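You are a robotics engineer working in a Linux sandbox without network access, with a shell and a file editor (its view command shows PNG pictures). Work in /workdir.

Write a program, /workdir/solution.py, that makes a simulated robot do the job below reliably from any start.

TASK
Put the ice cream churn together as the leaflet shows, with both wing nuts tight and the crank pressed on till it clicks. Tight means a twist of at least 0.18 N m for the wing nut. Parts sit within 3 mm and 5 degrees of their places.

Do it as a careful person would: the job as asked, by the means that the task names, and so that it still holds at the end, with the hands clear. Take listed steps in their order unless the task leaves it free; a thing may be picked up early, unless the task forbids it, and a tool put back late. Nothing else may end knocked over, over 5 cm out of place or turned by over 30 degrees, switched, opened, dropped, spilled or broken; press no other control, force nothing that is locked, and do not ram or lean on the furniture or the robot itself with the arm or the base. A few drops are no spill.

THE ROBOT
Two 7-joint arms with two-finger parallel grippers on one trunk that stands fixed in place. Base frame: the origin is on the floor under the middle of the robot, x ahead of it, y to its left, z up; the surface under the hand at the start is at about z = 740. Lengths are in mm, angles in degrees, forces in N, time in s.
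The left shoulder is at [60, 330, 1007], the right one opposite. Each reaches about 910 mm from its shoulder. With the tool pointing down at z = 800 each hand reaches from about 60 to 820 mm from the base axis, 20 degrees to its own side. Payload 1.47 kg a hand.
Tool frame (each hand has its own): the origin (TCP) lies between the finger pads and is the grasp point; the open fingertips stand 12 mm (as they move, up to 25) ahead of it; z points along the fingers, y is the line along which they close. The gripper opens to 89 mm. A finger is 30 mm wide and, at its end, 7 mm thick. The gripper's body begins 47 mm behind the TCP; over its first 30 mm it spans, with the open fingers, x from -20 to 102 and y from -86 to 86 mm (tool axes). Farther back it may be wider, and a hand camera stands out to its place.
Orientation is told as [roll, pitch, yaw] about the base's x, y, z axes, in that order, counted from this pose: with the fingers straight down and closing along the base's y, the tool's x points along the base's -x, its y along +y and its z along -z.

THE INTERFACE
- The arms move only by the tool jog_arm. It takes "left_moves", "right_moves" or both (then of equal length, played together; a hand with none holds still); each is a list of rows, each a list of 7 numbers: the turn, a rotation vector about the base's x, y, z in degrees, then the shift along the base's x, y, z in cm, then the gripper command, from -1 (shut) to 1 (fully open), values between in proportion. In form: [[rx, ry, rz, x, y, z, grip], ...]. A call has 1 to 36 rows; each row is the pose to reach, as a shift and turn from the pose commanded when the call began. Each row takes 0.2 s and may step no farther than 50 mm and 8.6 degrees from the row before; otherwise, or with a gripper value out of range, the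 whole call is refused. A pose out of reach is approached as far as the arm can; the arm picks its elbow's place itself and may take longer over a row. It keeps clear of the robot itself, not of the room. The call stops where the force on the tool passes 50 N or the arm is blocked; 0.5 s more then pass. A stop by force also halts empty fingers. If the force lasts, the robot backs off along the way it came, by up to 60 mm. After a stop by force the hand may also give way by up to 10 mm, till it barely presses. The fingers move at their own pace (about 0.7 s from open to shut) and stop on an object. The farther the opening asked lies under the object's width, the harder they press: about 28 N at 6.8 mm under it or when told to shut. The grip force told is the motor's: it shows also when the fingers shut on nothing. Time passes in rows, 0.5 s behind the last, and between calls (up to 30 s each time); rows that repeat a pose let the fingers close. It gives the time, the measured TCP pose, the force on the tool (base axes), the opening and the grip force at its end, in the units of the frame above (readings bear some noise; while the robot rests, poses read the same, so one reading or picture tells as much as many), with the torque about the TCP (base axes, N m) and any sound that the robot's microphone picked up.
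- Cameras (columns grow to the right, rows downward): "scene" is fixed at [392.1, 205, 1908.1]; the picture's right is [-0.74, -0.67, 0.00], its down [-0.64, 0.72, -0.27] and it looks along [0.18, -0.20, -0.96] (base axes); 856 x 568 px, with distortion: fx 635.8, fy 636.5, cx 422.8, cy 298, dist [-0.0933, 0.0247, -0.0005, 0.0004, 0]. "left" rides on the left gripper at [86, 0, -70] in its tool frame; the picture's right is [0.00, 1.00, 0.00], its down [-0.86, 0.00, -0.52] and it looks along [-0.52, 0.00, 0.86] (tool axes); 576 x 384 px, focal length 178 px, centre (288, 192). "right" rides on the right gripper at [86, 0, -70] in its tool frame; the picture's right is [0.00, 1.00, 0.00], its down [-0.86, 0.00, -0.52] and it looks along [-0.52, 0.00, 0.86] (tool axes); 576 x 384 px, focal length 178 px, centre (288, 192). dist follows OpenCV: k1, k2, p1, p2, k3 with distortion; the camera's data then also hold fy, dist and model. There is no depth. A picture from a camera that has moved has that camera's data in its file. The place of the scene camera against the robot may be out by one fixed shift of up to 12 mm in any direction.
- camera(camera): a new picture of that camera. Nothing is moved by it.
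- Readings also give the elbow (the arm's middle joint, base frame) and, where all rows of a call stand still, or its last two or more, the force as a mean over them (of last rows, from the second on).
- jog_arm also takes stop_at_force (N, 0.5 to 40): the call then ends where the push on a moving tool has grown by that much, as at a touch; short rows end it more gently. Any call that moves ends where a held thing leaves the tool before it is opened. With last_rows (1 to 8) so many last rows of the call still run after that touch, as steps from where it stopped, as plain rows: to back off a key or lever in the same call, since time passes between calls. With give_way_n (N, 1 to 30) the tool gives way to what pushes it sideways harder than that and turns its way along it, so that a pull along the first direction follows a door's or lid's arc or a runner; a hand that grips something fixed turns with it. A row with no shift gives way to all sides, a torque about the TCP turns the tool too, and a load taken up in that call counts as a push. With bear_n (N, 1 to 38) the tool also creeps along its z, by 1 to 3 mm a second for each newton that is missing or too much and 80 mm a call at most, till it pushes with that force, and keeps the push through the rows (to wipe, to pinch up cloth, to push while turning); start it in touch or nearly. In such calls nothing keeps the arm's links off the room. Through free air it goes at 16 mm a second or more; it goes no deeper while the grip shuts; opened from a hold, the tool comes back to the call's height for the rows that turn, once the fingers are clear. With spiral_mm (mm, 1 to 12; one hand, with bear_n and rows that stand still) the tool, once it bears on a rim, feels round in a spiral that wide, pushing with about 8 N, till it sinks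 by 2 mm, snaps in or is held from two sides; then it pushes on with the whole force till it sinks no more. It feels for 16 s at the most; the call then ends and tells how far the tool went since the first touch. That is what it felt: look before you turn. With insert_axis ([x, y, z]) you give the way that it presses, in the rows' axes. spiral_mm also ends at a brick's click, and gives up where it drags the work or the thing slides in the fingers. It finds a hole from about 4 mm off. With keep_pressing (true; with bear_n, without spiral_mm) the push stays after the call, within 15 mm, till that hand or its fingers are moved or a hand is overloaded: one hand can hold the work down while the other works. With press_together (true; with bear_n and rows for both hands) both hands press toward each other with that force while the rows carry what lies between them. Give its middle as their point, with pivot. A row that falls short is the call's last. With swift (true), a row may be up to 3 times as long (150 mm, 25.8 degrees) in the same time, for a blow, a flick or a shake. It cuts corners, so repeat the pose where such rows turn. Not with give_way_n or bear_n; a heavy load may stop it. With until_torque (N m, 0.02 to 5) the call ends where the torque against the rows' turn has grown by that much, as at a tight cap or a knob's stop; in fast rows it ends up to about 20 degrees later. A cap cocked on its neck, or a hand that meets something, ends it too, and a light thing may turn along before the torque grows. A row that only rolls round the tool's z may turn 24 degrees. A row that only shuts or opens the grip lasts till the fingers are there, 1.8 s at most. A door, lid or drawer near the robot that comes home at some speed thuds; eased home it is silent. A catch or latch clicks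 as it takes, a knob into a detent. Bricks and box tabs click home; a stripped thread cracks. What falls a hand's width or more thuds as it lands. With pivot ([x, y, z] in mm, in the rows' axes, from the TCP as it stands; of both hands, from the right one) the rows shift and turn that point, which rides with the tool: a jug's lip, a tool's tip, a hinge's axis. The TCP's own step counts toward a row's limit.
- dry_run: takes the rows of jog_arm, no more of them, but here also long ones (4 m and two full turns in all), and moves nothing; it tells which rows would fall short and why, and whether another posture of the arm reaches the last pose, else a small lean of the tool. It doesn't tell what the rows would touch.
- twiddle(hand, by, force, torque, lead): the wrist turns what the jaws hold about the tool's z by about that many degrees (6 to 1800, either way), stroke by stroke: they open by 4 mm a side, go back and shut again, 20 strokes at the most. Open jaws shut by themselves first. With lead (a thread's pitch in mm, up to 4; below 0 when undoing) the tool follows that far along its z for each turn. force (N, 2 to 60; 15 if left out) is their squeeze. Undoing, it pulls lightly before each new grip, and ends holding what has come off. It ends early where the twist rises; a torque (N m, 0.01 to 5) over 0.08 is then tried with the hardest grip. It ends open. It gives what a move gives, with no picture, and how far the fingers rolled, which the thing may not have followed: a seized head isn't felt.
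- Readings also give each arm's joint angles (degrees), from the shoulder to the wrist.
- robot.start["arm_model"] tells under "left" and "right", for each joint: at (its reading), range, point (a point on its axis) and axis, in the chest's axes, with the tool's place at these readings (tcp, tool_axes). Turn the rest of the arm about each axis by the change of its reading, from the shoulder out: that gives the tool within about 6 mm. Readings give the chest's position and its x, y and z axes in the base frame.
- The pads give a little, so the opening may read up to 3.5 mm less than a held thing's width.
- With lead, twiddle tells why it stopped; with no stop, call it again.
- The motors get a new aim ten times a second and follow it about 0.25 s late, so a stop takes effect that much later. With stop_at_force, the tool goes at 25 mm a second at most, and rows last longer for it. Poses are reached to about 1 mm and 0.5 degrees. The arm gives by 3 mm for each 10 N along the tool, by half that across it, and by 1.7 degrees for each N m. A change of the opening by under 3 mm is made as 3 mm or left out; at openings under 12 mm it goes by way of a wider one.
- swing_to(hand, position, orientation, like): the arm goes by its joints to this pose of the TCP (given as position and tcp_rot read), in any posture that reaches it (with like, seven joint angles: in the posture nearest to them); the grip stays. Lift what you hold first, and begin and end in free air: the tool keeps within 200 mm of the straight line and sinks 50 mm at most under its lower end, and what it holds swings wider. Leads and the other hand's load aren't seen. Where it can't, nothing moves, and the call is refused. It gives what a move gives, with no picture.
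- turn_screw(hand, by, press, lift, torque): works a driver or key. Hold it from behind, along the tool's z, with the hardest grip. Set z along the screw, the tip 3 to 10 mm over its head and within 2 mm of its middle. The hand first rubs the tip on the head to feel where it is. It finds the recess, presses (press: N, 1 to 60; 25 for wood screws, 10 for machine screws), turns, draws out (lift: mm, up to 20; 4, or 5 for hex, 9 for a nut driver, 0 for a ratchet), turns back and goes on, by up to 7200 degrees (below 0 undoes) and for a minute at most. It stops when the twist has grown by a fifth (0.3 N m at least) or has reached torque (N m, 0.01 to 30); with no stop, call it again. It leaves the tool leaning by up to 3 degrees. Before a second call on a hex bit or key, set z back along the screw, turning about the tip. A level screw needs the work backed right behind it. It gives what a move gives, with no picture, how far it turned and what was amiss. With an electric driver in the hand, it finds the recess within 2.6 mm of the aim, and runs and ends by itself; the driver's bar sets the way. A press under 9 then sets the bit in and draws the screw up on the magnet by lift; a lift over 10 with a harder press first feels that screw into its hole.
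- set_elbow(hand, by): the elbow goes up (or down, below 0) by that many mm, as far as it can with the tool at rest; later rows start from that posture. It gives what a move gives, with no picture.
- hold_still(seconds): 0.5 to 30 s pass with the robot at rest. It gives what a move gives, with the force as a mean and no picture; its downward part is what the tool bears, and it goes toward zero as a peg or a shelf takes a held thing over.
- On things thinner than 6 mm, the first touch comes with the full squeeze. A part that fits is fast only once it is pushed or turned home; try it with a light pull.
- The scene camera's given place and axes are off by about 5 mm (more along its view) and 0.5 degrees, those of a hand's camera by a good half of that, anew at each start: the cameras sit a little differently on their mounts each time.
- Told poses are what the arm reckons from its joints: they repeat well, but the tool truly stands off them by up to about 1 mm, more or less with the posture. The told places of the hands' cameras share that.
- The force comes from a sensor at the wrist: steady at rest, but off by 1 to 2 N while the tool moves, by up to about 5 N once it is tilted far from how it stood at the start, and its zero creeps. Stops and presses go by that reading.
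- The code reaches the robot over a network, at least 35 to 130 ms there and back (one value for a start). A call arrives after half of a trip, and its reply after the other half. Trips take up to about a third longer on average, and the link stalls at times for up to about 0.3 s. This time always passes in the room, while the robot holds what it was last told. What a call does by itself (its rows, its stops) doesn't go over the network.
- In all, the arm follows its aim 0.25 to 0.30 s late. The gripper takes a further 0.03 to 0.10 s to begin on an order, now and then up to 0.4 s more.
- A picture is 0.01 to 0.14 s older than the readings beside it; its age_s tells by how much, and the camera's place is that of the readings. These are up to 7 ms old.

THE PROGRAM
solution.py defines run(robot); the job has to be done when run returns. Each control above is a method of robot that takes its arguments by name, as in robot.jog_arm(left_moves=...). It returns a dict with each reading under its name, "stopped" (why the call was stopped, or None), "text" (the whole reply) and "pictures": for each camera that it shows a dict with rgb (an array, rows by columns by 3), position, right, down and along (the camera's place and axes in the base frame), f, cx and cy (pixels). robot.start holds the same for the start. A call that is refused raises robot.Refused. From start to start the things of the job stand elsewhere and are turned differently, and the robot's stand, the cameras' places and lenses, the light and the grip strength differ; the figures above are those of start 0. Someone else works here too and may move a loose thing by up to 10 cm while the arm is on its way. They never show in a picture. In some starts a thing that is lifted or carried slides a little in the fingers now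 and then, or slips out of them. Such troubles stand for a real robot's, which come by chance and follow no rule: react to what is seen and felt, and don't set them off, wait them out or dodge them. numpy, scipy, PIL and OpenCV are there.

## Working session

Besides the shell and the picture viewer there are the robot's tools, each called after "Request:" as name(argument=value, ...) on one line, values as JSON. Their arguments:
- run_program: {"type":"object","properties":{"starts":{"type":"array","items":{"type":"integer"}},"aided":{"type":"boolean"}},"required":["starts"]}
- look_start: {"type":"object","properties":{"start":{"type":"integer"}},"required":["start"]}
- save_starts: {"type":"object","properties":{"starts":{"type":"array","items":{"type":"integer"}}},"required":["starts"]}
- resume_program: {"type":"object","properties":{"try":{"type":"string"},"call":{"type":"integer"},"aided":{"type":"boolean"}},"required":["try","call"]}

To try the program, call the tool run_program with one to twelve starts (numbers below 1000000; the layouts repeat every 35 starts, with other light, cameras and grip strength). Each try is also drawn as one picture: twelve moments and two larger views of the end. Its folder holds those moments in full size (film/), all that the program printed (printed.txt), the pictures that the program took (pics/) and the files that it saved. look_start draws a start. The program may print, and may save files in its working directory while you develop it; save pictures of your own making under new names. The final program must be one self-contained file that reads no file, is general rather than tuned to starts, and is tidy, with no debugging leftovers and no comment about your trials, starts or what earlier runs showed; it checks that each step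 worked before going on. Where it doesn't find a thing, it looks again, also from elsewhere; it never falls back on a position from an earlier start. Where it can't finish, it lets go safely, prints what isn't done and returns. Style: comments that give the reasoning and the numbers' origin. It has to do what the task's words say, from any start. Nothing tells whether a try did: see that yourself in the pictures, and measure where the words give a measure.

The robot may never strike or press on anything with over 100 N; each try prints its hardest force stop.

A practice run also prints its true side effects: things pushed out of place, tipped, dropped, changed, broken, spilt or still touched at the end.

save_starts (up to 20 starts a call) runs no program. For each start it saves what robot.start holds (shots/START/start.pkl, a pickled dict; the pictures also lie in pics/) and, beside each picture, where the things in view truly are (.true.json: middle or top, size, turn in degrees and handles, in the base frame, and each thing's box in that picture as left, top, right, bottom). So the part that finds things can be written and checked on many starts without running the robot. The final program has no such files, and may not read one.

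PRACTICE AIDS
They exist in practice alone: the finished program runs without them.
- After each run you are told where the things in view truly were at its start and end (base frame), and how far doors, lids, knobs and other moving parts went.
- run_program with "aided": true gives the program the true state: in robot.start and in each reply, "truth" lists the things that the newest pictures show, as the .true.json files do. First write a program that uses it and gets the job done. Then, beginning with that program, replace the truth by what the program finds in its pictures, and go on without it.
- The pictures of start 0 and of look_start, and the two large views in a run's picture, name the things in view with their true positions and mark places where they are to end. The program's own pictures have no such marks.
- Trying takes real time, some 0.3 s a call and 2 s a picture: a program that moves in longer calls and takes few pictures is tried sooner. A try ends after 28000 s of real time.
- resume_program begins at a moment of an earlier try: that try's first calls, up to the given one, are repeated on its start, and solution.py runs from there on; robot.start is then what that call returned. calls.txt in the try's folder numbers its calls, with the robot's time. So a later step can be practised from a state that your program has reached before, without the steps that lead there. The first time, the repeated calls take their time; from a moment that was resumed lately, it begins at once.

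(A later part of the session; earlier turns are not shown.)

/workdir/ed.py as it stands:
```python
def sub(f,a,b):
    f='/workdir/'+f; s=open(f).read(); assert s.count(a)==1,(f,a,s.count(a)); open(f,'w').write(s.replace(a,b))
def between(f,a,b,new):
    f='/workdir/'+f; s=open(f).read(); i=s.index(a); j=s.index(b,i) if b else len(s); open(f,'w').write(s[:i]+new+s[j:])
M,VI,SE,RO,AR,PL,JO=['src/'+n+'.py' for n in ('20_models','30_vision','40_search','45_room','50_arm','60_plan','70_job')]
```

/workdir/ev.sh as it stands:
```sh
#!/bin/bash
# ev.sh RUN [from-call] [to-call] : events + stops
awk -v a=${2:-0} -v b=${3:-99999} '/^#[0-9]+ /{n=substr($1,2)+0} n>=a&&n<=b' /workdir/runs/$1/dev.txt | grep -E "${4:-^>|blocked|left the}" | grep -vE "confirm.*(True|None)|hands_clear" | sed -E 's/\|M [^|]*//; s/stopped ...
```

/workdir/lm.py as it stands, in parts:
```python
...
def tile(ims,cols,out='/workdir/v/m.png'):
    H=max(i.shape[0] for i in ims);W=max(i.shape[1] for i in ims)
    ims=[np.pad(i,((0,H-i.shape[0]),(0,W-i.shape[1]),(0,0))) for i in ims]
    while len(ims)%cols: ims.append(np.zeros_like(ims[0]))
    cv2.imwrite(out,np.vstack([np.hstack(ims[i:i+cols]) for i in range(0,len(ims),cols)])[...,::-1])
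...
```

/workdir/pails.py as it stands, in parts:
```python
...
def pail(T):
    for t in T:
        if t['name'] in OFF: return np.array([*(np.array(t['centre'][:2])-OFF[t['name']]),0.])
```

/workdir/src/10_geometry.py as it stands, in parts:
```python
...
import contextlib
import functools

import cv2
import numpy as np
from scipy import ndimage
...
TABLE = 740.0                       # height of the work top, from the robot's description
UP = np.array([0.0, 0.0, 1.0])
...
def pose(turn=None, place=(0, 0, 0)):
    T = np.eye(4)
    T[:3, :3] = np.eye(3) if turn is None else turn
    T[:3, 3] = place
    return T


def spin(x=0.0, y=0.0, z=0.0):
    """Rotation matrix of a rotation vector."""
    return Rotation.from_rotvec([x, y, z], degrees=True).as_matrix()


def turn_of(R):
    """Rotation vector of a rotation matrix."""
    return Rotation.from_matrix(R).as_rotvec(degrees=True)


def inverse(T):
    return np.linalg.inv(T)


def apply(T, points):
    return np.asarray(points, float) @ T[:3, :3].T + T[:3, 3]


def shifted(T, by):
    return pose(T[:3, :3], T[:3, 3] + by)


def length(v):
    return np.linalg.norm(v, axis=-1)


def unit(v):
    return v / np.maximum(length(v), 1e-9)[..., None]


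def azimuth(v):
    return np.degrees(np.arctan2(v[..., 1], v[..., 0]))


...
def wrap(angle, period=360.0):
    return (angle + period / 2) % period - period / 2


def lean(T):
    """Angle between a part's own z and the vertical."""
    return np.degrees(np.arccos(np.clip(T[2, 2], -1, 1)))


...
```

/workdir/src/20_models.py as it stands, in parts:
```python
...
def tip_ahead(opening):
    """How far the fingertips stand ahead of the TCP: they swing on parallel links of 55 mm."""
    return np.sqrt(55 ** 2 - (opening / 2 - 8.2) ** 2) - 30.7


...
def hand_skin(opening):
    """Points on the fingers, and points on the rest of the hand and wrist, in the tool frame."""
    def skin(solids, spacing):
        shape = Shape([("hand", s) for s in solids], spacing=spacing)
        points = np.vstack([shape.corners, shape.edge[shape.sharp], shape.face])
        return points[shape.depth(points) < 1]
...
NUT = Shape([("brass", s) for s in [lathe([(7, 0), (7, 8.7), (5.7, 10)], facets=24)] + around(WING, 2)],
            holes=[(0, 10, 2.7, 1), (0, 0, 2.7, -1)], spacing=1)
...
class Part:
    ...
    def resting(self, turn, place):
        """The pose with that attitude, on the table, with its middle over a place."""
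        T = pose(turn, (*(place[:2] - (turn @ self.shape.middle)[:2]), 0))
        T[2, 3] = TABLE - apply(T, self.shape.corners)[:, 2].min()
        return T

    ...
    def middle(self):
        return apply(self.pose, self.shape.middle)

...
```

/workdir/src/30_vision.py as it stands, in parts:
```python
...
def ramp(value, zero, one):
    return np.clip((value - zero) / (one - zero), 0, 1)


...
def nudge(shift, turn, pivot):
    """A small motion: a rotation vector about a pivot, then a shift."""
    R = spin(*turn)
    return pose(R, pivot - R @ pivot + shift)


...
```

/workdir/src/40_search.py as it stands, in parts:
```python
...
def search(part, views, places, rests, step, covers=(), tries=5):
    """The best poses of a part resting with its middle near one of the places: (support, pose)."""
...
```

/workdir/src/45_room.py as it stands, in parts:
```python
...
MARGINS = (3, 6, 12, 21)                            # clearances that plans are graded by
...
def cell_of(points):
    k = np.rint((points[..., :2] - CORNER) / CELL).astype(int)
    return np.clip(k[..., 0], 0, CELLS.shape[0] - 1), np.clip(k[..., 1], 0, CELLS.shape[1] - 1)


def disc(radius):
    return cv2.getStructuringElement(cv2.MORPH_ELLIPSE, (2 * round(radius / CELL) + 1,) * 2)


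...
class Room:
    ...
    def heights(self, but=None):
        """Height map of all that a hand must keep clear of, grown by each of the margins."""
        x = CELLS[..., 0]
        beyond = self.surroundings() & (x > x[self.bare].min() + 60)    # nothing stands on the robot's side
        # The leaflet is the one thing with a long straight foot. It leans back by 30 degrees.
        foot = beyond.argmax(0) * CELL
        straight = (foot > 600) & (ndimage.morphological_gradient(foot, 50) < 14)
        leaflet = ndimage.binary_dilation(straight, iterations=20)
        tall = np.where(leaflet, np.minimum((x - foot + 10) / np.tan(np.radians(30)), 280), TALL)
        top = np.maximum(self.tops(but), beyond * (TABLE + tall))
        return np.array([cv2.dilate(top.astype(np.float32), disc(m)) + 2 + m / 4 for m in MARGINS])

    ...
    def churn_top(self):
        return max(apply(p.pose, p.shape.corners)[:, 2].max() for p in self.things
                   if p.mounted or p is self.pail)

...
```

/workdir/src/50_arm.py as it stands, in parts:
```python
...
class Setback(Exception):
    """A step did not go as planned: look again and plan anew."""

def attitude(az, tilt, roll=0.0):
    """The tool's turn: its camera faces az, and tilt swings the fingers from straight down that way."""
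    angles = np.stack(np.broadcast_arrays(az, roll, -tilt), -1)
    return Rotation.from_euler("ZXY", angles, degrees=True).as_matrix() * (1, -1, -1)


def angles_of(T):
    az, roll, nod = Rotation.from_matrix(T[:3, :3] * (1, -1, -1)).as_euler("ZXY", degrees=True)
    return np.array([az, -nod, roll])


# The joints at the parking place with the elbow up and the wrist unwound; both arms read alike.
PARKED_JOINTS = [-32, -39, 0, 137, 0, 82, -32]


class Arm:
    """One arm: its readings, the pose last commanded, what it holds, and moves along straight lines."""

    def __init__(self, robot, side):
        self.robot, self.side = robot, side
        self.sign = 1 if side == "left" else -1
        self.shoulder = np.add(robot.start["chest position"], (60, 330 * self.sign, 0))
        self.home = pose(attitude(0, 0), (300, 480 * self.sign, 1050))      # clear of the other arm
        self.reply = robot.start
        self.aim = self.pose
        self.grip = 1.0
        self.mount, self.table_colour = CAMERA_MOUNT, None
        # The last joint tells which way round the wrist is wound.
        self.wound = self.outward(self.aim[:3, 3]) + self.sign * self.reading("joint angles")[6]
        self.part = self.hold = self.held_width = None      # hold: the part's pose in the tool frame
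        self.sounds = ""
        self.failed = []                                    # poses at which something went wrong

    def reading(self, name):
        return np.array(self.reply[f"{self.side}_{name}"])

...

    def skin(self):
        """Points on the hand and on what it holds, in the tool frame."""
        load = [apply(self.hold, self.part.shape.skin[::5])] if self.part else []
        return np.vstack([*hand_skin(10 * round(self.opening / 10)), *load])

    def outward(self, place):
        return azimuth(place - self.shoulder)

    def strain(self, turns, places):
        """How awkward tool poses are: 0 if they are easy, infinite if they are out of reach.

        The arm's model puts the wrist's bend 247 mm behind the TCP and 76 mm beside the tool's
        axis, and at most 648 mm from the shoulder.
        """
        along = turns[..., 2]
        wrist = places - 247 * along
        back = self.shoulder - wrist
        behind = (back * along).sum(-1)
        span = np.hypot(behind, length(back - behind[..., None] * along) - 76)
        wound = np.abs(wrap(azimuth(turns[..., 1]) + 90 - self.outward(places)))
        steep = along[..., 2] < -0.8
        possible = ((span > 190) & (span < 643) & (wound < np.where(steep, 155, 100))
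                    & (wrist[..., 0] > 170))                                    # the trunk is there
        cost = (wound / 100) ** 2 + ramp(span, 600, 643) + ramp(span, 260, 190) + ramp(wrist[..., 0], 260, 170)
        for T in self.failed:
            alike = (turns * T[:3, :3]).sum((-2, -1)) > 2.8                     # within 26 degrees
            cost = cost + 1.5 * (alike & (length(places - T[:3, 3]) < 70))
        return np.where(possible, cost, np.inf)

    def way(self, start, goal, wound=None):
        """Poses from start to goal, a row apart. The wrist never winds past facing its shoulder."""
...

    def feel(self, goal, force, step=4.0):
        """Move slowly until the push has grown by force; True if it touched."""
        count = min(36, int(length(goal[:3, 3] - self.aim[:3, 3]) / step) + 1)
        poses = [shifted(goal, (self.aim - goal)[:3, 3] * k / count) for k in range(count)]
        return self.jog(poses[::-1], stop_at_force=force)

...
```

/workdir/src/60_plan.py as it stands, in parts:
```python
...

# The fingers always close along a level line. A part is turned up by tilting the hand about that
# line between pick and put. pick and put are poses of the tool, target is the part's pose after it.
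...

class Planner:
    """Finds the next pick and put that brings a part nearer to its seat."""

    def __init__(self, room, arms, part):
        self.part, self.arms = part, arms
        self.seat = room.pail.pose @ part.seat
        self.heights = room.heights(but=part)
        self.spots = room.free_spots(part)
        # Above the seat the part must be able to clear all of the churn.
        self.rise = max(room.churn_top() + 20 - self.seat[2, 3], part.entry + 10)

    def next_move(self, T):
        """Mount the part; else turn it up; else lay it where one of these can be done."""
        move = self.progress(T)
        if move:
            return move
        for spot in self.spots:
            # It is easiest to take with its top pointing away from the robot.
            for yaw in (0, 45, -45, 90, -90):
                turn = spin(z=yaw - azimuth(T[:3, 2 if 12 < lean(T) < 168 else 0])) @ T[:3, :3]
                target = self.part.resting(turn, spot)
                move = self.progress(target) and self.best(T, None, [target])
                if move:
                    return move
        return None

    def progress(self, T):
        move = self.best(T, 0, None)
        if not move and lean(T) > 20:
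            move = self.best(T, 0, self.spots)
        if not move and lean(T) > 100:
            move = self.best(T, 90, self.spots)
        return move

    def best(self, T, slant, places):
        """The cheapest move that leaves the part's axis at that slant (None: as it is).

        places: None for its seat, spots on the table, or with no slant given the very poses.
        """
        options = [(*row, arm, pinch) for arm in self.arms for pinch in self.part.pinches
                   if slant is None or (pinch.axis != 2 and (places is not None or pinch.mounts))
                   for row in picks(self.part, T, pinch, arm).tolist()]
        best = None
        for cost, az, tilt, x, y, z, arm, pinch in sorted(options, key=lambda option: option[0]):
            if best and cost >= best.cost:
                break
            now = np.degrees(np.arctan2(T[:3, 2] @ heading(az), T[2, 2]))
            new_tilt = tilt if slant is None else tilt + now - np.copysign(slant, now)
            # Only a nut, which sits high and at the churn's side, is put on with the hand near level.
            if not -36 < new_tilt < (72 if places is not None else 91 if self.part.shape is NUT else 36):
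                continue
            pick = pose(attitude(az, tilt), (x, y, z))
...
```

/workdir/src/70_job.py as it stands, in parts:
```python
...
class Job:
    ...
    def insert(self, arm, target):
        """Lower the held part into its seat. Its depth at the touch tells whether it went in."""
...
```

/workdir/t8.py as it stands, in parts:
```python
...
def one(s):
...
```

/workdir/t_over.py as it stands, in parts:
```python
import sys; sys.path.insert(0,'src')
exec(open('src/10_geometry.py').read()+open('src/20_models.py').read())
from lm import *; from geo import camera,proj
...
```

```bash
cd /workdir && W=200 ./ev.sh 022_start7 1186 9999 . | grep -v '^#.* pic' | sed -E 's/\|J [^|]*//' | tail -22; for s in 0 2 24 41; do grep -B8 -A3 "heard" runs/022_start$s/dev.txt | sed -E 's/\|J [^|]*//;s/\|M [^|]*//' | grep -B8 -A2 "snap\|click" | grep '^#.*|' | cut -c1-170; echo; done
```

```text
#1230 2217 l 2 |p 601.0 -107.2 970.0|a 178.4 -29.3 0.3|F -0.6 1.5 -0.7|o 24.1|  
#1231 2218 l 2 |p 600.3 -107.3 961.1|a 178.4 -29.4 0.3|F -0.6 1.8 -0.7|o 24.1|  
> check_hold crank pinch moved -0.5 -0.4 0.6 turn 0.1 0.4 -0.1 agree 0.80 err 2.6 -2.7 0.2 t2 y-90 
#1233 2219 l 2 |p 600.2 -107.0 961.3|a 178.3 -29.8 0.3|F -0.9 1.7 -0.9|o 24.1|  
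#1234 2220 l 2 |p 600.3 -107.1 955.8|a 178.3 -29.8 0.3|F -0.7 1.3 -0.8|o 24.1|  
#1235 2223 l 11 {'stop_at_force': 7}|p 599.7 -107.7 944.1|a 178.3 -29.9 0.3|F 0.5 0.8 0.7|o 24.1|  11 (left hand): FORCE;  
#1236 2228 l 24 {'stop_at_force': 15}|p 601.8 -107.0 939.5|a 178.2 -30.2 0.5|F 2.1 -0.3 5.6|o 24.1|  
#1237 2229 l 2 {'stop_at_force': 7}|p 601.8 -107.1 939.4|a 178.3 -30.2 0.5|F 2.0 0.5 10.5|o 24.1|  
#1238 2230 l 2 |p 601.9 -107.1 939.6|a 178.3 -29.8 0.5|F 1.9 -0.1 5.5|o 24.1|  
#1239 2234 l 14 {'stop_at_force': 15}|p 602.0 -108.0 939.3|a 178.4 -30.4 0.6|F -1.4 3.2 15.3|o 24.1|  
#1240 2238 l 18 {'stop_at_force': 24}|p 602.1 -107.6 936.9|a 178.6 -31.1 0.8|F -7.2 9.7 27.1|o 24.1|  {'heard': 'snap'}
#1241 2239 l 2 |p 602.1 -107.5 936.9|a 178.7 -30.9 0.9|F 1.9 0.6 5.5|o 24.1|  
#1242 2241 l 1 |p 602.1 -107.4 936.8|a 178.7 -30.8 0.9|F -0.7 2.1 -0.1|o 42.2|  
#1243 2242 l 3 |p 588.0 -107.1 975.0|a 178.7 -30.9 0.9|F -0.9 1.7 -0.5|o 42.2|  
#1244 2243 l 2 |p 590.3 -107.1 980.4|a 178.7 -30.9 0.3|F -0.9 1.7 -0.3|o 42.2|  
> misfit crank 0.43 local (0.2 0.2 0.4) yaw0 lean1.5 err -0.4 -1.0 1.2 t0 y-90 
> find_on_churn crank True mounted True 
#1246 2244 l 1 |p 590.1 -107.3 980.3|a 178.7 -30.9 0.3|F -1.0 1.8 -0.2|o 59.9|  
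#1247 2246 l 3 |p 578.4 -106.6 1023.6|a 178.7 -30.9 0.3|F -0.8 1.8 0.0|o 59.9|  
#1248 2251 l 22 |p 361.9 350.2 1044.1|a -40.4 -6.7 -0.1|F -0.6 1.8 -0.8|o 59.9|  
#1249 2253 l 8 |p 300.1 480.3 1050.2|a -0.2 0.4 -0.1|F -0.7 1.5 -0.3|o 59.9|  
>!! The churn is put together.
#444 965 r 2 |p 652.9 0.3 960.2|a 0.4 6.5 1.6|F -0.3 -0.3 -0.2|o 24.1|  
#445 966 r 2 |p 652.9 0.5 955.4|a 0.4 6.5 1.6|F 0.0 0.0 -0.5|o 24.1|  
#446 968 r 11 {'stop_at_force': 7}|p 653.1 0.3 947.6|a 0.4 6.5 1.5|F -0.3 -0.4 -0.5|o 24.1| stopped in row 8 (right hand): FORCE;  
#447 973 r 24 {'stop_at_force': 15}|p 652.6 0.5 938.5|a -0.1 6.6 1.1|F -1.2 -0.4 7.0|o 24.1|  
#448 974 r 1 {'stop_at_force': 7}|p 652.9 0.7 938.4|a -0.2 6.5 0.7|F -2.8 -2.1 7.1|o 24.1|  
#449 975 r 2 |p 652.8 0.6 939.3|a 0.3 6.5 1.1|F -0.3 -0.3 1.8|o 24.1|  
#450 979 r 14 {'stop_at_force': 15}|p 652.9 0.5 938.0|a 0.3 6.7 1.0|F -3.4 -1.3 12.1|o 24.1|  
#451 983 r 18 {'stop_at_force': 24}|p 652.4 0.2 936.9|a 0.3 6.9 0.9|F -12.9 -5.4 26.6|o 24.1|  {'heard': 'snap'}
#452 984 r 2 |p 652.3 0.4 937.0|a 0.3 6.9 0.6|F 1.1 0.4 0.6|o 24.1|  
#453 985 r 1 |p 651.8 0.3 936.6|a 0.3 7.2 0.9|F 0.1 0.0 -0.3|o 42.1|  

#389 864 r 2 |p 600.5 -98.4 958.8|a 0.1 5.7 -0.6|F -0.1 -0.7 0.0|o 23.9|  
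#390 866 r 2 |p 600.6 -98.5 954.2|a 0.1 5.7 -0.6|F -0.1 -0.8 -0.1|o 23.9|  
#391 868 r 11 {'stop_at_force': 7}|p 600.3 -98.8 946.3|a 0.0 5.6 -0.7|F -0.7 -1.0 0.3|o 23.9| stopped in row 8 (right hand): FORCE;  
#392 873 r 24 {'stop_at_force': 15}|p 600.2 -99.1 937.4|a -0.1 5.9 -0.9|F -4.1 -5.2 7.4|o 23.9|  
#393 874 r 1 {'stop_at_force': 7}|p 600.2 -99.1 937.4|a 0.0 5.9 -0.9|F -4.0 -5.2 7.4|o 23.9|  
#394 875 r 2 |p 599.9 -99.0 937.6|a 0.1 5.8 -0.9|F -0.5 -2.1 0.2|o 23.9|  
#395 879 r 14 {'stop_at_force': 15}|p 600.0 -99.1 937.5|a 0.0 6.0 -0.9|F -1.1 -1.4 1.4|o 23.9| stopped in row 14 (right hand): FORCE;  
#396 883 r 18 {'stop_at_force': 24}|p 600.4 -99.2 937.2|a -0.1 5.8 -0.8|F -8.6 -5.3 18.3|o 23.9|  
#397 888 r 21 {'stop_at_force': 32}|p 600.3 -99.3 935.8|a -0.5 6.2 -1.2|F -16.5 -9.4 36.8|o 23.9|  {'heard': 'snap'}
#398 889 r 2 |p 600.4 -99.2 935.9|a -0.5 5.8 -1.3|F 0.8 -0.1 1.1|o 23.9|  
#399 890 r 1 |p 600.3 -99.2 935.2|a -0.5 5.8 -1.3|F -0.1 -0.7 0.4|o 42.0|  

#503 1124 r 2 |p 588.1 8.0 959.0|a 27.3 3.3 -0.7|F 0.3 0.3 0.0|o 24.1|  
#505 1125 r 2 |p 586.4 8.0 959.4|a 29.2 5.9 -0.7|F 0.3 0.6 -0.2|o 24.1|  
#506 1126 r 2 |p 586.9 7.6 954.7|a 29.2 5.9 -0.7|F 0.3 0.5 0.0|o 24.1|  
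#507 1129 r 11 {'stop_at_force': 7}|p 588.0 7.3 938.3|a 29.1 6.0 -0.6|F 2.8 -0.3 1.2|o 24.1| stopped in row 11 (right hand): FORCE;  
#508 1133 r 14 {'stop_at_force': 15}|p 588.3 7.5 938.2|a 29.1 6.3 -0.6|F -1.8 -2.2 14.0|o 24.1|  
#509 1137 r 18 {'stop_at_force': 24}|p 588.1 7.2 937.1|a 29.1 6.9 -0.9|F -8.6 -4.9 29.4|o 24.1|  {'heard': 'snap'}
#510 1138 r 2 |p 588.1 7.2 937.1|a 29.1 6.8 -1.0|F 3.9 0.7 1.2|o 24.1|  
#511 1139 r 1 |p 587.0 7.6 937.0|a 29.1 6.8 -1.0|F 0.5 0.7 0.5|o 41.9|  

#532 1156 l 2 |p 607.9 98.9 960.1|a 1.0 3.3 0.2|F -0.4 1.0 0.0|o 24.0|  
#534 1157 l 2 |p 607.7 100.3 960.1|a 1.1 2.7 1.2|F -0.6 0.8 -0.2|o 24.0|  
#535 1158 l 2 |p 607.9 100.2 955.3|a 1.1 2.7 1.1|F -0.4 0.8 -0.1|o 24.0|  
#536 1161 l 11 {'stop_at_force': 7}|p 607.9 98.8 939.5|a 1.0 2.8 0.6|F -0.8 1.1 1.0|o 24.0| stopped in row 11 (left hand): FORCE;  
#537 1165 l 14 {'stop_at_force': 15}|p 608.1 98.6 939.3|a 0.9 2.9 0.9|F -4.8 1.1 13.0|o 24.0|  
#538 1169 l 18 {'stop_at_force': 24}|p 607.7 98.5 937.8|a 0.9 2.9 0.5|F -14.8 6.0 29.1|o 24.0|  {'heard': 'snap'}
#539 1170 l 2 |p 607.8 98.5 937.9|a 1.0 2.6 0.7|F 1.8 -0.2 0.4|o 24.0|  
#540 1171 l 1 |p 607.7 99.5 937.3|a 1.1 2.9 1.1|F -0.5 0.9 0.2|o 42.0|  
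```

```bash
cd /workdir && cp -r src v/src_ctx4
python3 - <<'E'
from ed import *
sub('src/10_geometry.py','import functools\n','import functools\nimport heapq\nimport re\n')
between(AR,'def attitude','# The joints at','''def attitude(az, tilt, roll=0.0):
    """The tool's turn: its camera faces az, and tilt swings the fingers from straight down that way."""
    angles = np.stack(np.broadcast_arrays(az, roll, -tilt), -1)
    return Rotation.from_euler("ZXY", angles, degrees=True).as_matrix() * (1, -1, -1)


def angles_of(T):
    az, roll, nod = Rotation.from_matrix(T[:3, :3] * (1, -1, -1)).as_euler("ZXY", degrees=True)
    return np.array([az, -nod, roll])


def poses_of(stances):
    """Tool poses from stances: rows of x, y, z, azimuth, tilt and roll."""
    poses = np.tile(np.eye(4), (len(stances), 1, 1))
    poses[:, :3, :3], poses[:, :3, 3] = attitude(*stances[:, 3:].T), stances[:, :3]
    return poses


def rows_through(stances):
    """Poses from the first stance through the others, within the 50 mm and 8.6 degrees of a row."""
    rows = []
    for a, b in zip(stances, stances[1:]):
        count = int(max(length(b[:3] - a[:3]) / 35, np.abs(b[3:] - a[3:]).sum() / 8)) + 1
        rows += [*np.linspace(a, b, count + 1)[1:], b]          # the arm follows a row late
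    return list(poses_of(np.array(rows)))


''')
between(AR,'    def skin(self)','    def outward','')
between(AR,'    def strain(','    def feel(','''    def stance(self, T, near=None):
        """Place and angles of a pose. The wrist never winds past facing its shoulder."""
        az, tilt, roll = angles_of(T)
        near = self.outward(T[:3, 3]) if near is None else near
        return np.array([*T[:3, 3], near + wrap(az - near), tilt, roll])

    def strain(self, poses):
        """How awkward tool poses are: 0 if they are easy, infinite if they are out of reach.

        The arm's model puts the wrist's bend 247 mm behind the TCP and 76 mm beside the tool's
        axis, and at most 648 mm from the shoulder.
        """
        turns, along, places = poses[..., :3, :3], poses[..., :3, 2], poses[..., :3, 3]
        wrist = places - 247 * along
        back = self.shoulder - wrist
        behind = (back * along).sum(-1)
        span = np.hypot(behind, length(back - behind[..., None] * along) - 76)
        wound = np.abs(wrap(azimuth(turns[..., 1]) + 90 - self.outward(places)))
        steep = along[..., 2] < -0.8
        possible = ((span > 190) & (span < 643) & (wound < np.where(steep, 155, 100))
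                    & (wrist[..., 0] > 170))                                    # the trunk is there
        cost = (wound / 100) ** 2 + ramp(span, 600, 643) + ramp(span, 260, 190) + ramp(wrist[..., 0], 260, 170)
        for T in self.failed:
            alike = (turns * T[:3, :3]).sum((-2, -1)) > 2.8                     # within 26 degrees
            cost = cost + 1.5 * (alike & (length(places - T[:3, 3]) < 70))
        return np.where(possible, cost, np.inf)

    def moves(self, poses):
        """The poses as the robot takes them."""
        return {f"{self.side}_moves": [[*turn_of(T[:3, :3] @ self.aim[:3, :3].T).tolist(),
                                        *((T[:3, 3] - self.aim[:3, 3]) / 10).tolist(), self.grip] for T in poses]}

    def reaches(self, poses):
        """How many of the poses, played in turn, the robot itself expects to reach."""
        asked = np.unique(np.linspace(0, len(poses) - 1, 36).round().astype(int))
        reply = self.robot.dry_run(**self.moves([poses[k] for k in asked]))
        row = re.search(r"\\d+", reply.get(f"{self.side} hand would fall short", ""))
        return asked[int(row[0]) - 1] if row else len(poses)

    def jog(self, poses, **options):
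        """Play the poses; True if the call was stopped on the way."""
        self.reply = self.robot.jog_arm(**self.moves(poses), **options)
        self.clicked |= bool(re.search("snap|click", str(self.reply.get("heard"))))
        stopped = self.reply["stopped"]
        pushing = length(self.reading("wrist_force")) > 7                # the arm gives by 0.3 mm a newton
        arrived = not stopped and (pushing or length(poses[-1][:3, 3] - self.pose[:3, 3]) < 3)
        for T in poses if arrived else poses[:len(poses) // 2] + [self.pose]:
            self.wound += wrap(angles_of(T)[0] - self.wound)
        # After a stop, the robot takes the pose that it has as the one commanded.
        self.aim = poses[-1] if arrived else self.pose
        if self.part and ("left the tool" in (stopped or "") or self.opening < self.held_width - 5):
            part, self.part = self.part, None
            part.pose, part.seen = self.pose @ self.hold, False
            raise Setback("it slipped out of the fingers")
        return bool(stopped)

    def play(self, poses):
        """Move through free air; False if the arm falls short on the way."""
        for k in range(0, len(poses), 22):                # under half a turn in each call
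            if self.jog(poses[k:k + 22]):
                self.failed.append(poses[-1])
                raise Setback("the arm met something")
            if self.aim is not poses[k:k + 22][-1]:
                return False
        return True

    def go(self, goal):
        """Move in a straight line."""
        for _ in range(2):
            if self.play(rows_through([self.stance(self.aim, self.wound), self.stance(goal)])):
                return
        self.failed.append(goal)
        raise Setback("the arm fell short")

''')
sub(AR,'''        self.sounds = ""
''','''        self.clicked = False
''')
E
grep -n "strain\|\.way(\|\.skin()\|sounds" src/*.py
```

```text
src/50_arm.py:79:    def strain(self, poses):
src/60_plan.py:59:            + np.maximum(arm.strain(turns, places), arm.strain(turns, places + 50 * UP)))
src/60_plan.py:138:        cost = np.maximum(arm.strain(turns, places), arm.strain(turns, places + (self.rise if mounts else 50) * UP))
src/70_job.py:24:        points = np.einsum("nij,kj->nki", poses[:, :3, :3], arm.skin()) + poses[:, None, :3, 3]
src/70_job.py:33:        poses = np.array([arm.aim, *arm.way(arm.aim, goal, arm.wound)])
src/70_job.py:67:            while not np.isfinite(arm.strain(goal[:3, :3], goal[:3, 3])):
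src/70_job.py:266:            if not arm.sounds:
src/70_job.py:269:        if not arm.sounds:
src/70_job.py:284:                arm.sounds = ""
src/70_job.py:344:        if not np.isfinite(arm.strain(attitude(end, 0), grip + 25 * UP)):
src/70_job.py:363:            stopped = arm.jog(arm.way(arm.aim, pose(attitude(end, 0), grip), az), until_torque=0.1)
```

```bash
cd /workdir && cat > src/55_route.py <<'E'


# ---------------------------------------------------------------- ways through the free air

def heights_under(heights, poses, skin):
    """For each pose and each point of a skin: the height maps' values there, less the point's height."""
    points = skin @ poses[:, :3, :3].transpose(0, 2, 1) + poses[:, None, :3, 3]
    return heights[cell_of(points)] - points[..., 2:]


class Router:
    """Finds short ways for a hand, and for a part in it, that keep well clear of all things."""

    SCALE = np.array([1, 1, 1, 1.5, 1.5, 1.5])      # a degree moves the hand's outline by about 1.5 mm

    def __init__(self, room, arm, opening, part=None, hold=None):
        self.arm = arm
        self.heights = np.maximum(room.heights(but=part), TABLE) + 0.7 * np.array(MARGINS, np.float32)
        self.skin = np.vstack([skin[::2] for skin in hand_skin(10 * round(opening / 10))])
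        self.load = None
        if part:
            load = part.shape.skin[::len(part.shape.skin) // 150]
            self.skin = np.vstack([self.skin, apply(hold, load)])
            self.load, self.pail = apply(hold, part.shape.middle), room.pail.pose[:2, 3]

    def lifts(self, poses):
        """How much each pose must be raised to keep the widest margin."""
        return np.maximum(heights_under(self.heights, poses, self.skin)[..., -1].max(1), 0)

    def inside(self, poses):
        """How many of the skin's points lie within each margin."""
        return (heights_under(self.heights, poses, self.skin) > 0).sum(1)

    def hazard(self, stances):
        """What a millimetre of the way costs there, beyond its length."""
        poses = poses_of(stances)
        cost = np.log1p(self.inside(poses)) @ (20, 3, 1, 0.5) + np.clip(self.arm.strain(poses) - 1.8, 0, 100)
        if self.load is not None:
            # What falls into the pail is hard to get out, so a load goes round it where it can.
            cost += 6 * ramp(length((poses[:, :3, :3] @ self.load + poses[:, :3, 3])[:, :2] - self.pail), 150, 80)
        return cost

    def cheapest(self, stances):
        """The cheapest way from the first stance to the second, by any of the others, and its mean hazard.

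        This is an A* search that prices a leg only when its turn has come.
        """
        gap = length((stances[:, None] - stances) * self.SCALE)
        queue, before = [(0.0, 0.0, 0, 0, True)], {}
        while 1 not in before:
            _, cost, k, parent, priced = heapq.heappop(queue)
            if k not in before and priced:
                before[k] = parent
                for j in range(len(stances)):
                    heapq.heappush(queue, (cost + gap[k, j] + gap[j, 1], cost, j, k, False))
            elif k not in before:
                leg = np.linspace(stances[parent], stances[k], int(gap[parent, k] / 12) + 3)
                hazard = self.hazard(leg)
                cost += gap[parent, k] * (1 + (hazard[1:] + hazard[:-1]).mean() / 2)
                heapq.heappush(queue, (cost + gap[k, 1], cost, k, parent, True))
        way = [1]
        while way[0]:
            way.insert(0, before[way[0]])
        return stances[way], cost / max(gap[0, 1], 1) - 1

    def route(self, start, goal, wound=None, seed=0):
        """Rows from start to goal. Corners are tried at random, first far and wide, then near the best."""
        random = np.random.default_rng(seed)
        ends = np.array([self.arm.stance(start, wound), self.arm.stance(goal)])
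        way, hazard = self.cheapest(ends)
        if seed:
            way, hazard = np.insert(ends, 1, ends.mean(0) + random.normal(size=6) * (50, 50, 0, 30, 15, 0), 0), 1
        corners = np.vstack([ends + (0, 0, rise, 0, 0, 0) for rise in (25, 60, 120)])
        for spread in (1.0, 0.5, 0.25) if hazard > 0.01 else ():
            share = random.uniform(-0.2, len(way) - 0.8, 120)
            tried = np.array([np.interp(share, range(len(way)), column) for column in way.T]).T
            tried += spread * random.normal(size=tried.shape) * (80, 80, 25, 25, 12, 0)
            tried[::2, 2] += self.lifts(poses_of(tried[::2])) + random.uniform(0, 25 * spread, 60)
            tried = tried[np.argsort(self.hazard(tried).round(), kind="stable")[:25]]
            way, hazard = self.cheapest(np.vstack([ends, corners, tried]))
            corners = way[1:-1]
        rows = rows_through(way)
        touching = self.inside(np.array([start, *rows]))[:, 0]
        return rows if touching.max() <= max(touching[[0, -1]]) + 1 else None
E
python3 - <<'E'
from ed import *
sub(RO,'''        return np.array([cv2.dilate(top.astype(np.float32), disc(m)) + 2 + m / 4 for m in MARGINS])''','''        return np.dstack([cv2.dilate(top.astype(np.float32), disc(m)) + 2 + m / 4 for m in MARGINS])''')
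between(PL,'# The fingers always close','class Planner','''# A part is turned up by tilting the hand between pick and put. pick and put are poses of the tool,
# hold is the part's pose in the tool frame, and target its pose after the move.
Move = collections.namedtuple("Move", "cost arm pinch pick hold put target mounts")


def opening_for(pinch):
    return min(pinch.width + 16, 89)


def crowding(heights, opening, poses):
    """For tool poses: 0 with the widest margin round the hand, more with less, infinite with none."""
    fingers, rest = hand_skin(opening)
    kept = (heights_under(heights, poses, np.vstack([fingers, rest])) < 0).all(1).sum(1)
    # The fingertips may come right down to the table, the rest of the hand only near it.
    for skin, least in ((fingers, 0.3), (rest, 5)):
        kept[(poses[:, 2, :3] @ skin.T).min(1) + poses[:, 2, 3] < TABLE + least] = 0
    return np.array([np.inf, 2.0, 1.0, 0.3, 0.0])[kept]


def comes_round(part, T, pinch, tool):
    """Whether the open hand can come straight down to the tool pose, and close, without touching the part."""
    fingers, rest = hand_skin(opening_for(pinch))
    closing = fingers + (0, 0, tip_ahead(pinch.width) - tip_ahead(opening_for(pinch)))
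    points = apply(tool, np.vstack([fingers, closing, rest]))
    points = apply(inverse(T), np.vstack([points + lift * UP for lift in (0, 15, 40)]))
    points = points[length(points - part.shape.middle) < part.shape.radius + 2]
    return len(points) == 0 or part.shape.depth(points).max() < -1.2


def squared(hold, pinch):
    """A part's pose in the tool frame, once the fingers have centred it and set it square."""
    centre, axis = apply(hold, pinch.centre), hold[:3, 2]
    turn = np.cross(axis, unit(axis * ((0, 1, 0) if pinch.axis == 2 else (1, 0, 1))))
    return nudge((0, -centre[1], 0), unit(turn) * np.degrees(np.arcsin(min(length(turn), 1))), centre) @ hold


def picks(part, T, pinch, arm):
    """Ways to take a pinch: their costs and their stances."""
    if pinch.axis is not None:
        across = T[:3, pinch.axis]
    else:
        across = np.cross(UP, T[:3, 2]) if 8 < lean(T) < 172 else None
    if across is None:
        azimuths = arm.outward(T[:3, 3]) + np.arange(-180, 180, 15)
    else:
        azimuths = azimuth(across) + np.array([-90, 90] if abs(across[2]) < 0.45 else [])
    # Round something that lies on its side, the hand may roll to reach farther.
    rolls = (0, 18, -18, 36, -36) if pinch.axis is None and abs(lean(T) - 90) < 10 else (0,)
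    # The pinch lies depth behind the fingertips, and beside the pads' middle.
    az, tilt, roll, beside, depth = (a.ravel() for a in np.meshgrid(
        azimuths, np.arange(-35, 66, 5), rolls, (0, 3, -3, 7, -7, 10, -10), (13, 10, 7, 4)))
    if not len(az):
        return np.zeros(0), np.zeros((0, 6))
    turns, centre = attitude(az, tilt, roll), apply(T, pinch.centre)
    x_up, y_up, z_up = turns[:, 2].T
    corner = 14.8 * np.abs(x_up) + (opening_for(pinch) / 2 + 7.5) * np.abs(y_up)
    to_table = (centre[2] - TABLE - 0.6 - corner - beside * x_up) / -z_up
    keep = (to_table > 2) & ((depth <= to_table) | (depth == 13)) & (np.abs(beside) <= 3 + np.abs(tilt) / 3)
    depth = np.minimum(depth, to_table)
    contact = np.c_[beside, np.zeros(len(az)), tip_ahead(pinch.width) - depth]
    stances = np.c_[centre - np.einsum("nij,nj->ni", turns, contact), az, tilt, roll]
    # The camera looks best at a slight tilt; a shallow pinch is a weak one.
    # If the pinch's line slants, its lower end is reached that much less.
    slant = 0 if across is None else abs(across[2]) * pinch.width / 2
    cost = (pinch.cost + np.abs(tilt - 5) / 60 + np.abs(roll) / 20 + (beside / 12) ** 2
            + 14 / np.maximum(depth - slant + 1.5, 0.5)
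            + np.maximum(*(arm.strain(poses_of(stances + (0, 0, rise, 0, 0, 0))) for rise in (0, 50))))
    keep &= np.isfinite(cost)
    return cost[keep], stances[keep]


''')
between(PL,'    def next_move',None,'''    def next_move(self, T):
        """Mount the part; else turn it up; else lay it where one of these can be done."""
        move = self.progress(T)
        if move or not self.best(T, None, self.lying(T, self.spots, range(0, 360, 45))):
            return move
        # It is easiest to take with its top pointing away from the robot.
        for target in self.lying(T, self.spots, (0, 45, -45, 90, -90)):
            move = self.best(T, None, target[None])
            if move and self.progress(target):
                return move
        return None

    def lying(self, T, spots, yaws):
        """Poses of the part on those spots, resting as it does now, and with its top at those headings."""
        now = azimuth(T[:3, 2 if 12 < lean(T) < 168 else 0])
        return np.array([self.part.resting(spin(z=yaw - now) @ T[:3, :3], spot) for spot in spots for yaw in yaws])

    def progress(self, T):
        move = self.best(T, 0, None)
        if not move and lean(T) > 20:
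            move = self.best(T, 0, self.spots)
        if not move and lean(T) > 100:
            move = self.best(T, 90, self.spots)
        return move

    def best(self, T, slant, places):
        """The cheapest move that leaves the part's axis at that slant (None: as it is).

        places: None for its seat, spots on the table, or with no slant given the very poses.
        """
        mounts, best = places is None, Move(np.inf, *[None] * 7)
        # Only a nut, which sits high and at the churn's side, is put on with the hand near level.
        steepest = 72 if not mounts else 91 if self.part.shape is NUT else 36
        for arm, pinch in itertools.product(self.arms, self.part.pinches):
            if slant is not None and (pinch.axis == 2 or (mounts and not pinch.mounts)) or not (mounts or len(places)):
                continue
            costs, stances = picks(self.part, T, pinch, arm)
            az, tilt = stances[:, 3], stances[:, 4]
            now = np.degrees(np.arctan2(T[0, 2] * np.cos(np.radians(az)) + T[1, 2] * np.sin(np.radians(az)), T[2, 2]))
            nod = 0 * now if slant is None else now - np.copysign(slant, now)
            costs[(tilt + nod < -36) | (tilt + nod > steepest)] = np.inf
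            puts = collections.Counter()
            for k in np.argsort(costs):
                if costs[k] >= best.cost:
                    break
                # Picks that differ by a few mm fare alike: a handful of each attitude will do.
                angles, pick = tuple(stances[k, 3:]), poses_of(stances[k:k + 1])[0]
                cost = np.inf if puts[angles] > 5 else costs[k] + crowding(self.heights, opening_for(pinch), pick[None])[0]
                if cost >= best.cost or not comes_round(self.part, T, pinch, pick):
                    continue
                puts[angles] += 1
                hold = inverse(pick) @ T
                if slant is None:
                    targets = places
                else:
                    hold = squared(hold, pinch)
                    turn = attitude(az[k], nod[k]) @ attitude(az[k], 0).T @ (pick @ hold)[:3, :3]
                    targets = self.targets(turn, places)
                more, target = self.best_put(arm, pinch, targets, hold, mounts)
                if cost + more < best.cost:
                    best = Move(cost + more, arm, pinch, pick, hold, target @ inverse(hold), target, mounts)
        return best if best.arm else None

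    def targets(self, turn, spots):
        """Poses of the part in that attitude, at all the headings that will do."""
        if spots is not None:
            here = self.part.resting(turn, np.zeros(2))
            here = [pose(spin(z=yaw)) @ here for yaw in range(0, 360, 20)]
            return np.array([shifted(T, (*spot, 0)) for spot in spots for T in here])
        period = self.part.period if self.part.period and self.part.shape is not NUT else 15
        return np.array([self.seat @ pose(spin(z=yaw)) for yaw in range(0, 360, period)])

    def best_put(self, arm, pinch, targets, hold, mounts):
        tools = targets @ inverse(hold)
        raised = tools.copy()
        raised[:, 2, 3] += self.part.entry + 25 if mounts else 50
        cost = np.maximum(arm.strain(tools), arm.strain(raised))
        if not mounts:
            # Better spots come first. A part left near its final heading needs less winding afterwards.
            cost += np.linspace(0, 0.8, len(cost))
            cost += np.abs(wrap(azimuth(targets[:, :3, 0]) - azimuth(self.seat[:3, 0]), self.part.period or 1)) / 80
        k = np.argsort(cost)[:30]
        k = k[np.isfinite(cost[k])]
        if not len(k):
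            return np.inf, None
        cost = cost[k] + np.maximum(*(crowding(self.heights, opening, tools[k])
                                      for opening in (pinch.width, opening_for(pinch))))
        return cost.min(), targets[k[cost.argmin()]]
''')
sub(PL,'''        # Above the seat the part must be able to clear all of the churn.
        self.rise = max(room.churn_top() + 20 - self.seat[2, 3], part.entry + 10)
''','')
sub('src/10_geometry.py','import heapq\n','import heapq\nimport itertools\n')
E
cat t8.py
```

```text
from lib import *
import time,pickle,sys
from multiprocessing import Pool
class R: start=pickle.load(open('shots/0/start.pkl','rb'))
def desc(m):
    if not m: return 'NONE'
    a,b=angles_of(m.pick),angles_of(m.put); h=apply(inverse(m.put)@m.target,m.pinch.centre)
    return '%s %s c%.1f az%.0f t%.0f>az%.0f t%.0f px%.0f d%.1f w%d%s'%(m.arm.side[0],'M' if m.mounts else 'lean%.0f@%.0f,%.0f'%(lean(m.target),*m.target[:2,3]),m.cost,a[0],a[1],b[0],b[1],h[0],tip_ahead(m.pinch.width)-h[2],m.pinch.width,'')
def setup(s):
    L,V,T=survey_of(f'020_start{s}'); room=Room(); room.map_table(V[:6]); used=[]
    T.sort(key=lambda t:t['centre'][1])
    for p in room.things:
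        for t in T:
            if SHAPES.get(t['name']) is p.shape and t not in used and p.pose is None: room.place(p,true_pose(t)); used.append(t)
    return room,[Arm(R,s) for s in('left','right')]
def one(s):
    cv2.setNumThreads(1)
    room,arms=setup(s); out=[]
    if not room.pail.seen: return 'no pail'
    for p in room.parts:
        if p.pose is None: continue
        for k in range(4):
            t0=time.time(); m=Planner(room,arms,p).next_move(p.pose); out.append(f'{p.name[:6]} {p.middle[:2].round()} {time.time()-t0:.0f}s {desc(m)}')
            if not m: break
            p.pose=m.target
            if m.mounts: break
        room.join(p,room.pail.pose@p.seat)
    return f'{s}: '+'\n    '.join(out)
if __name__=='__main__':
    for r in Pool(2).imap(one,[int(a) for a in sys.argv[1:]]): print(r)
```

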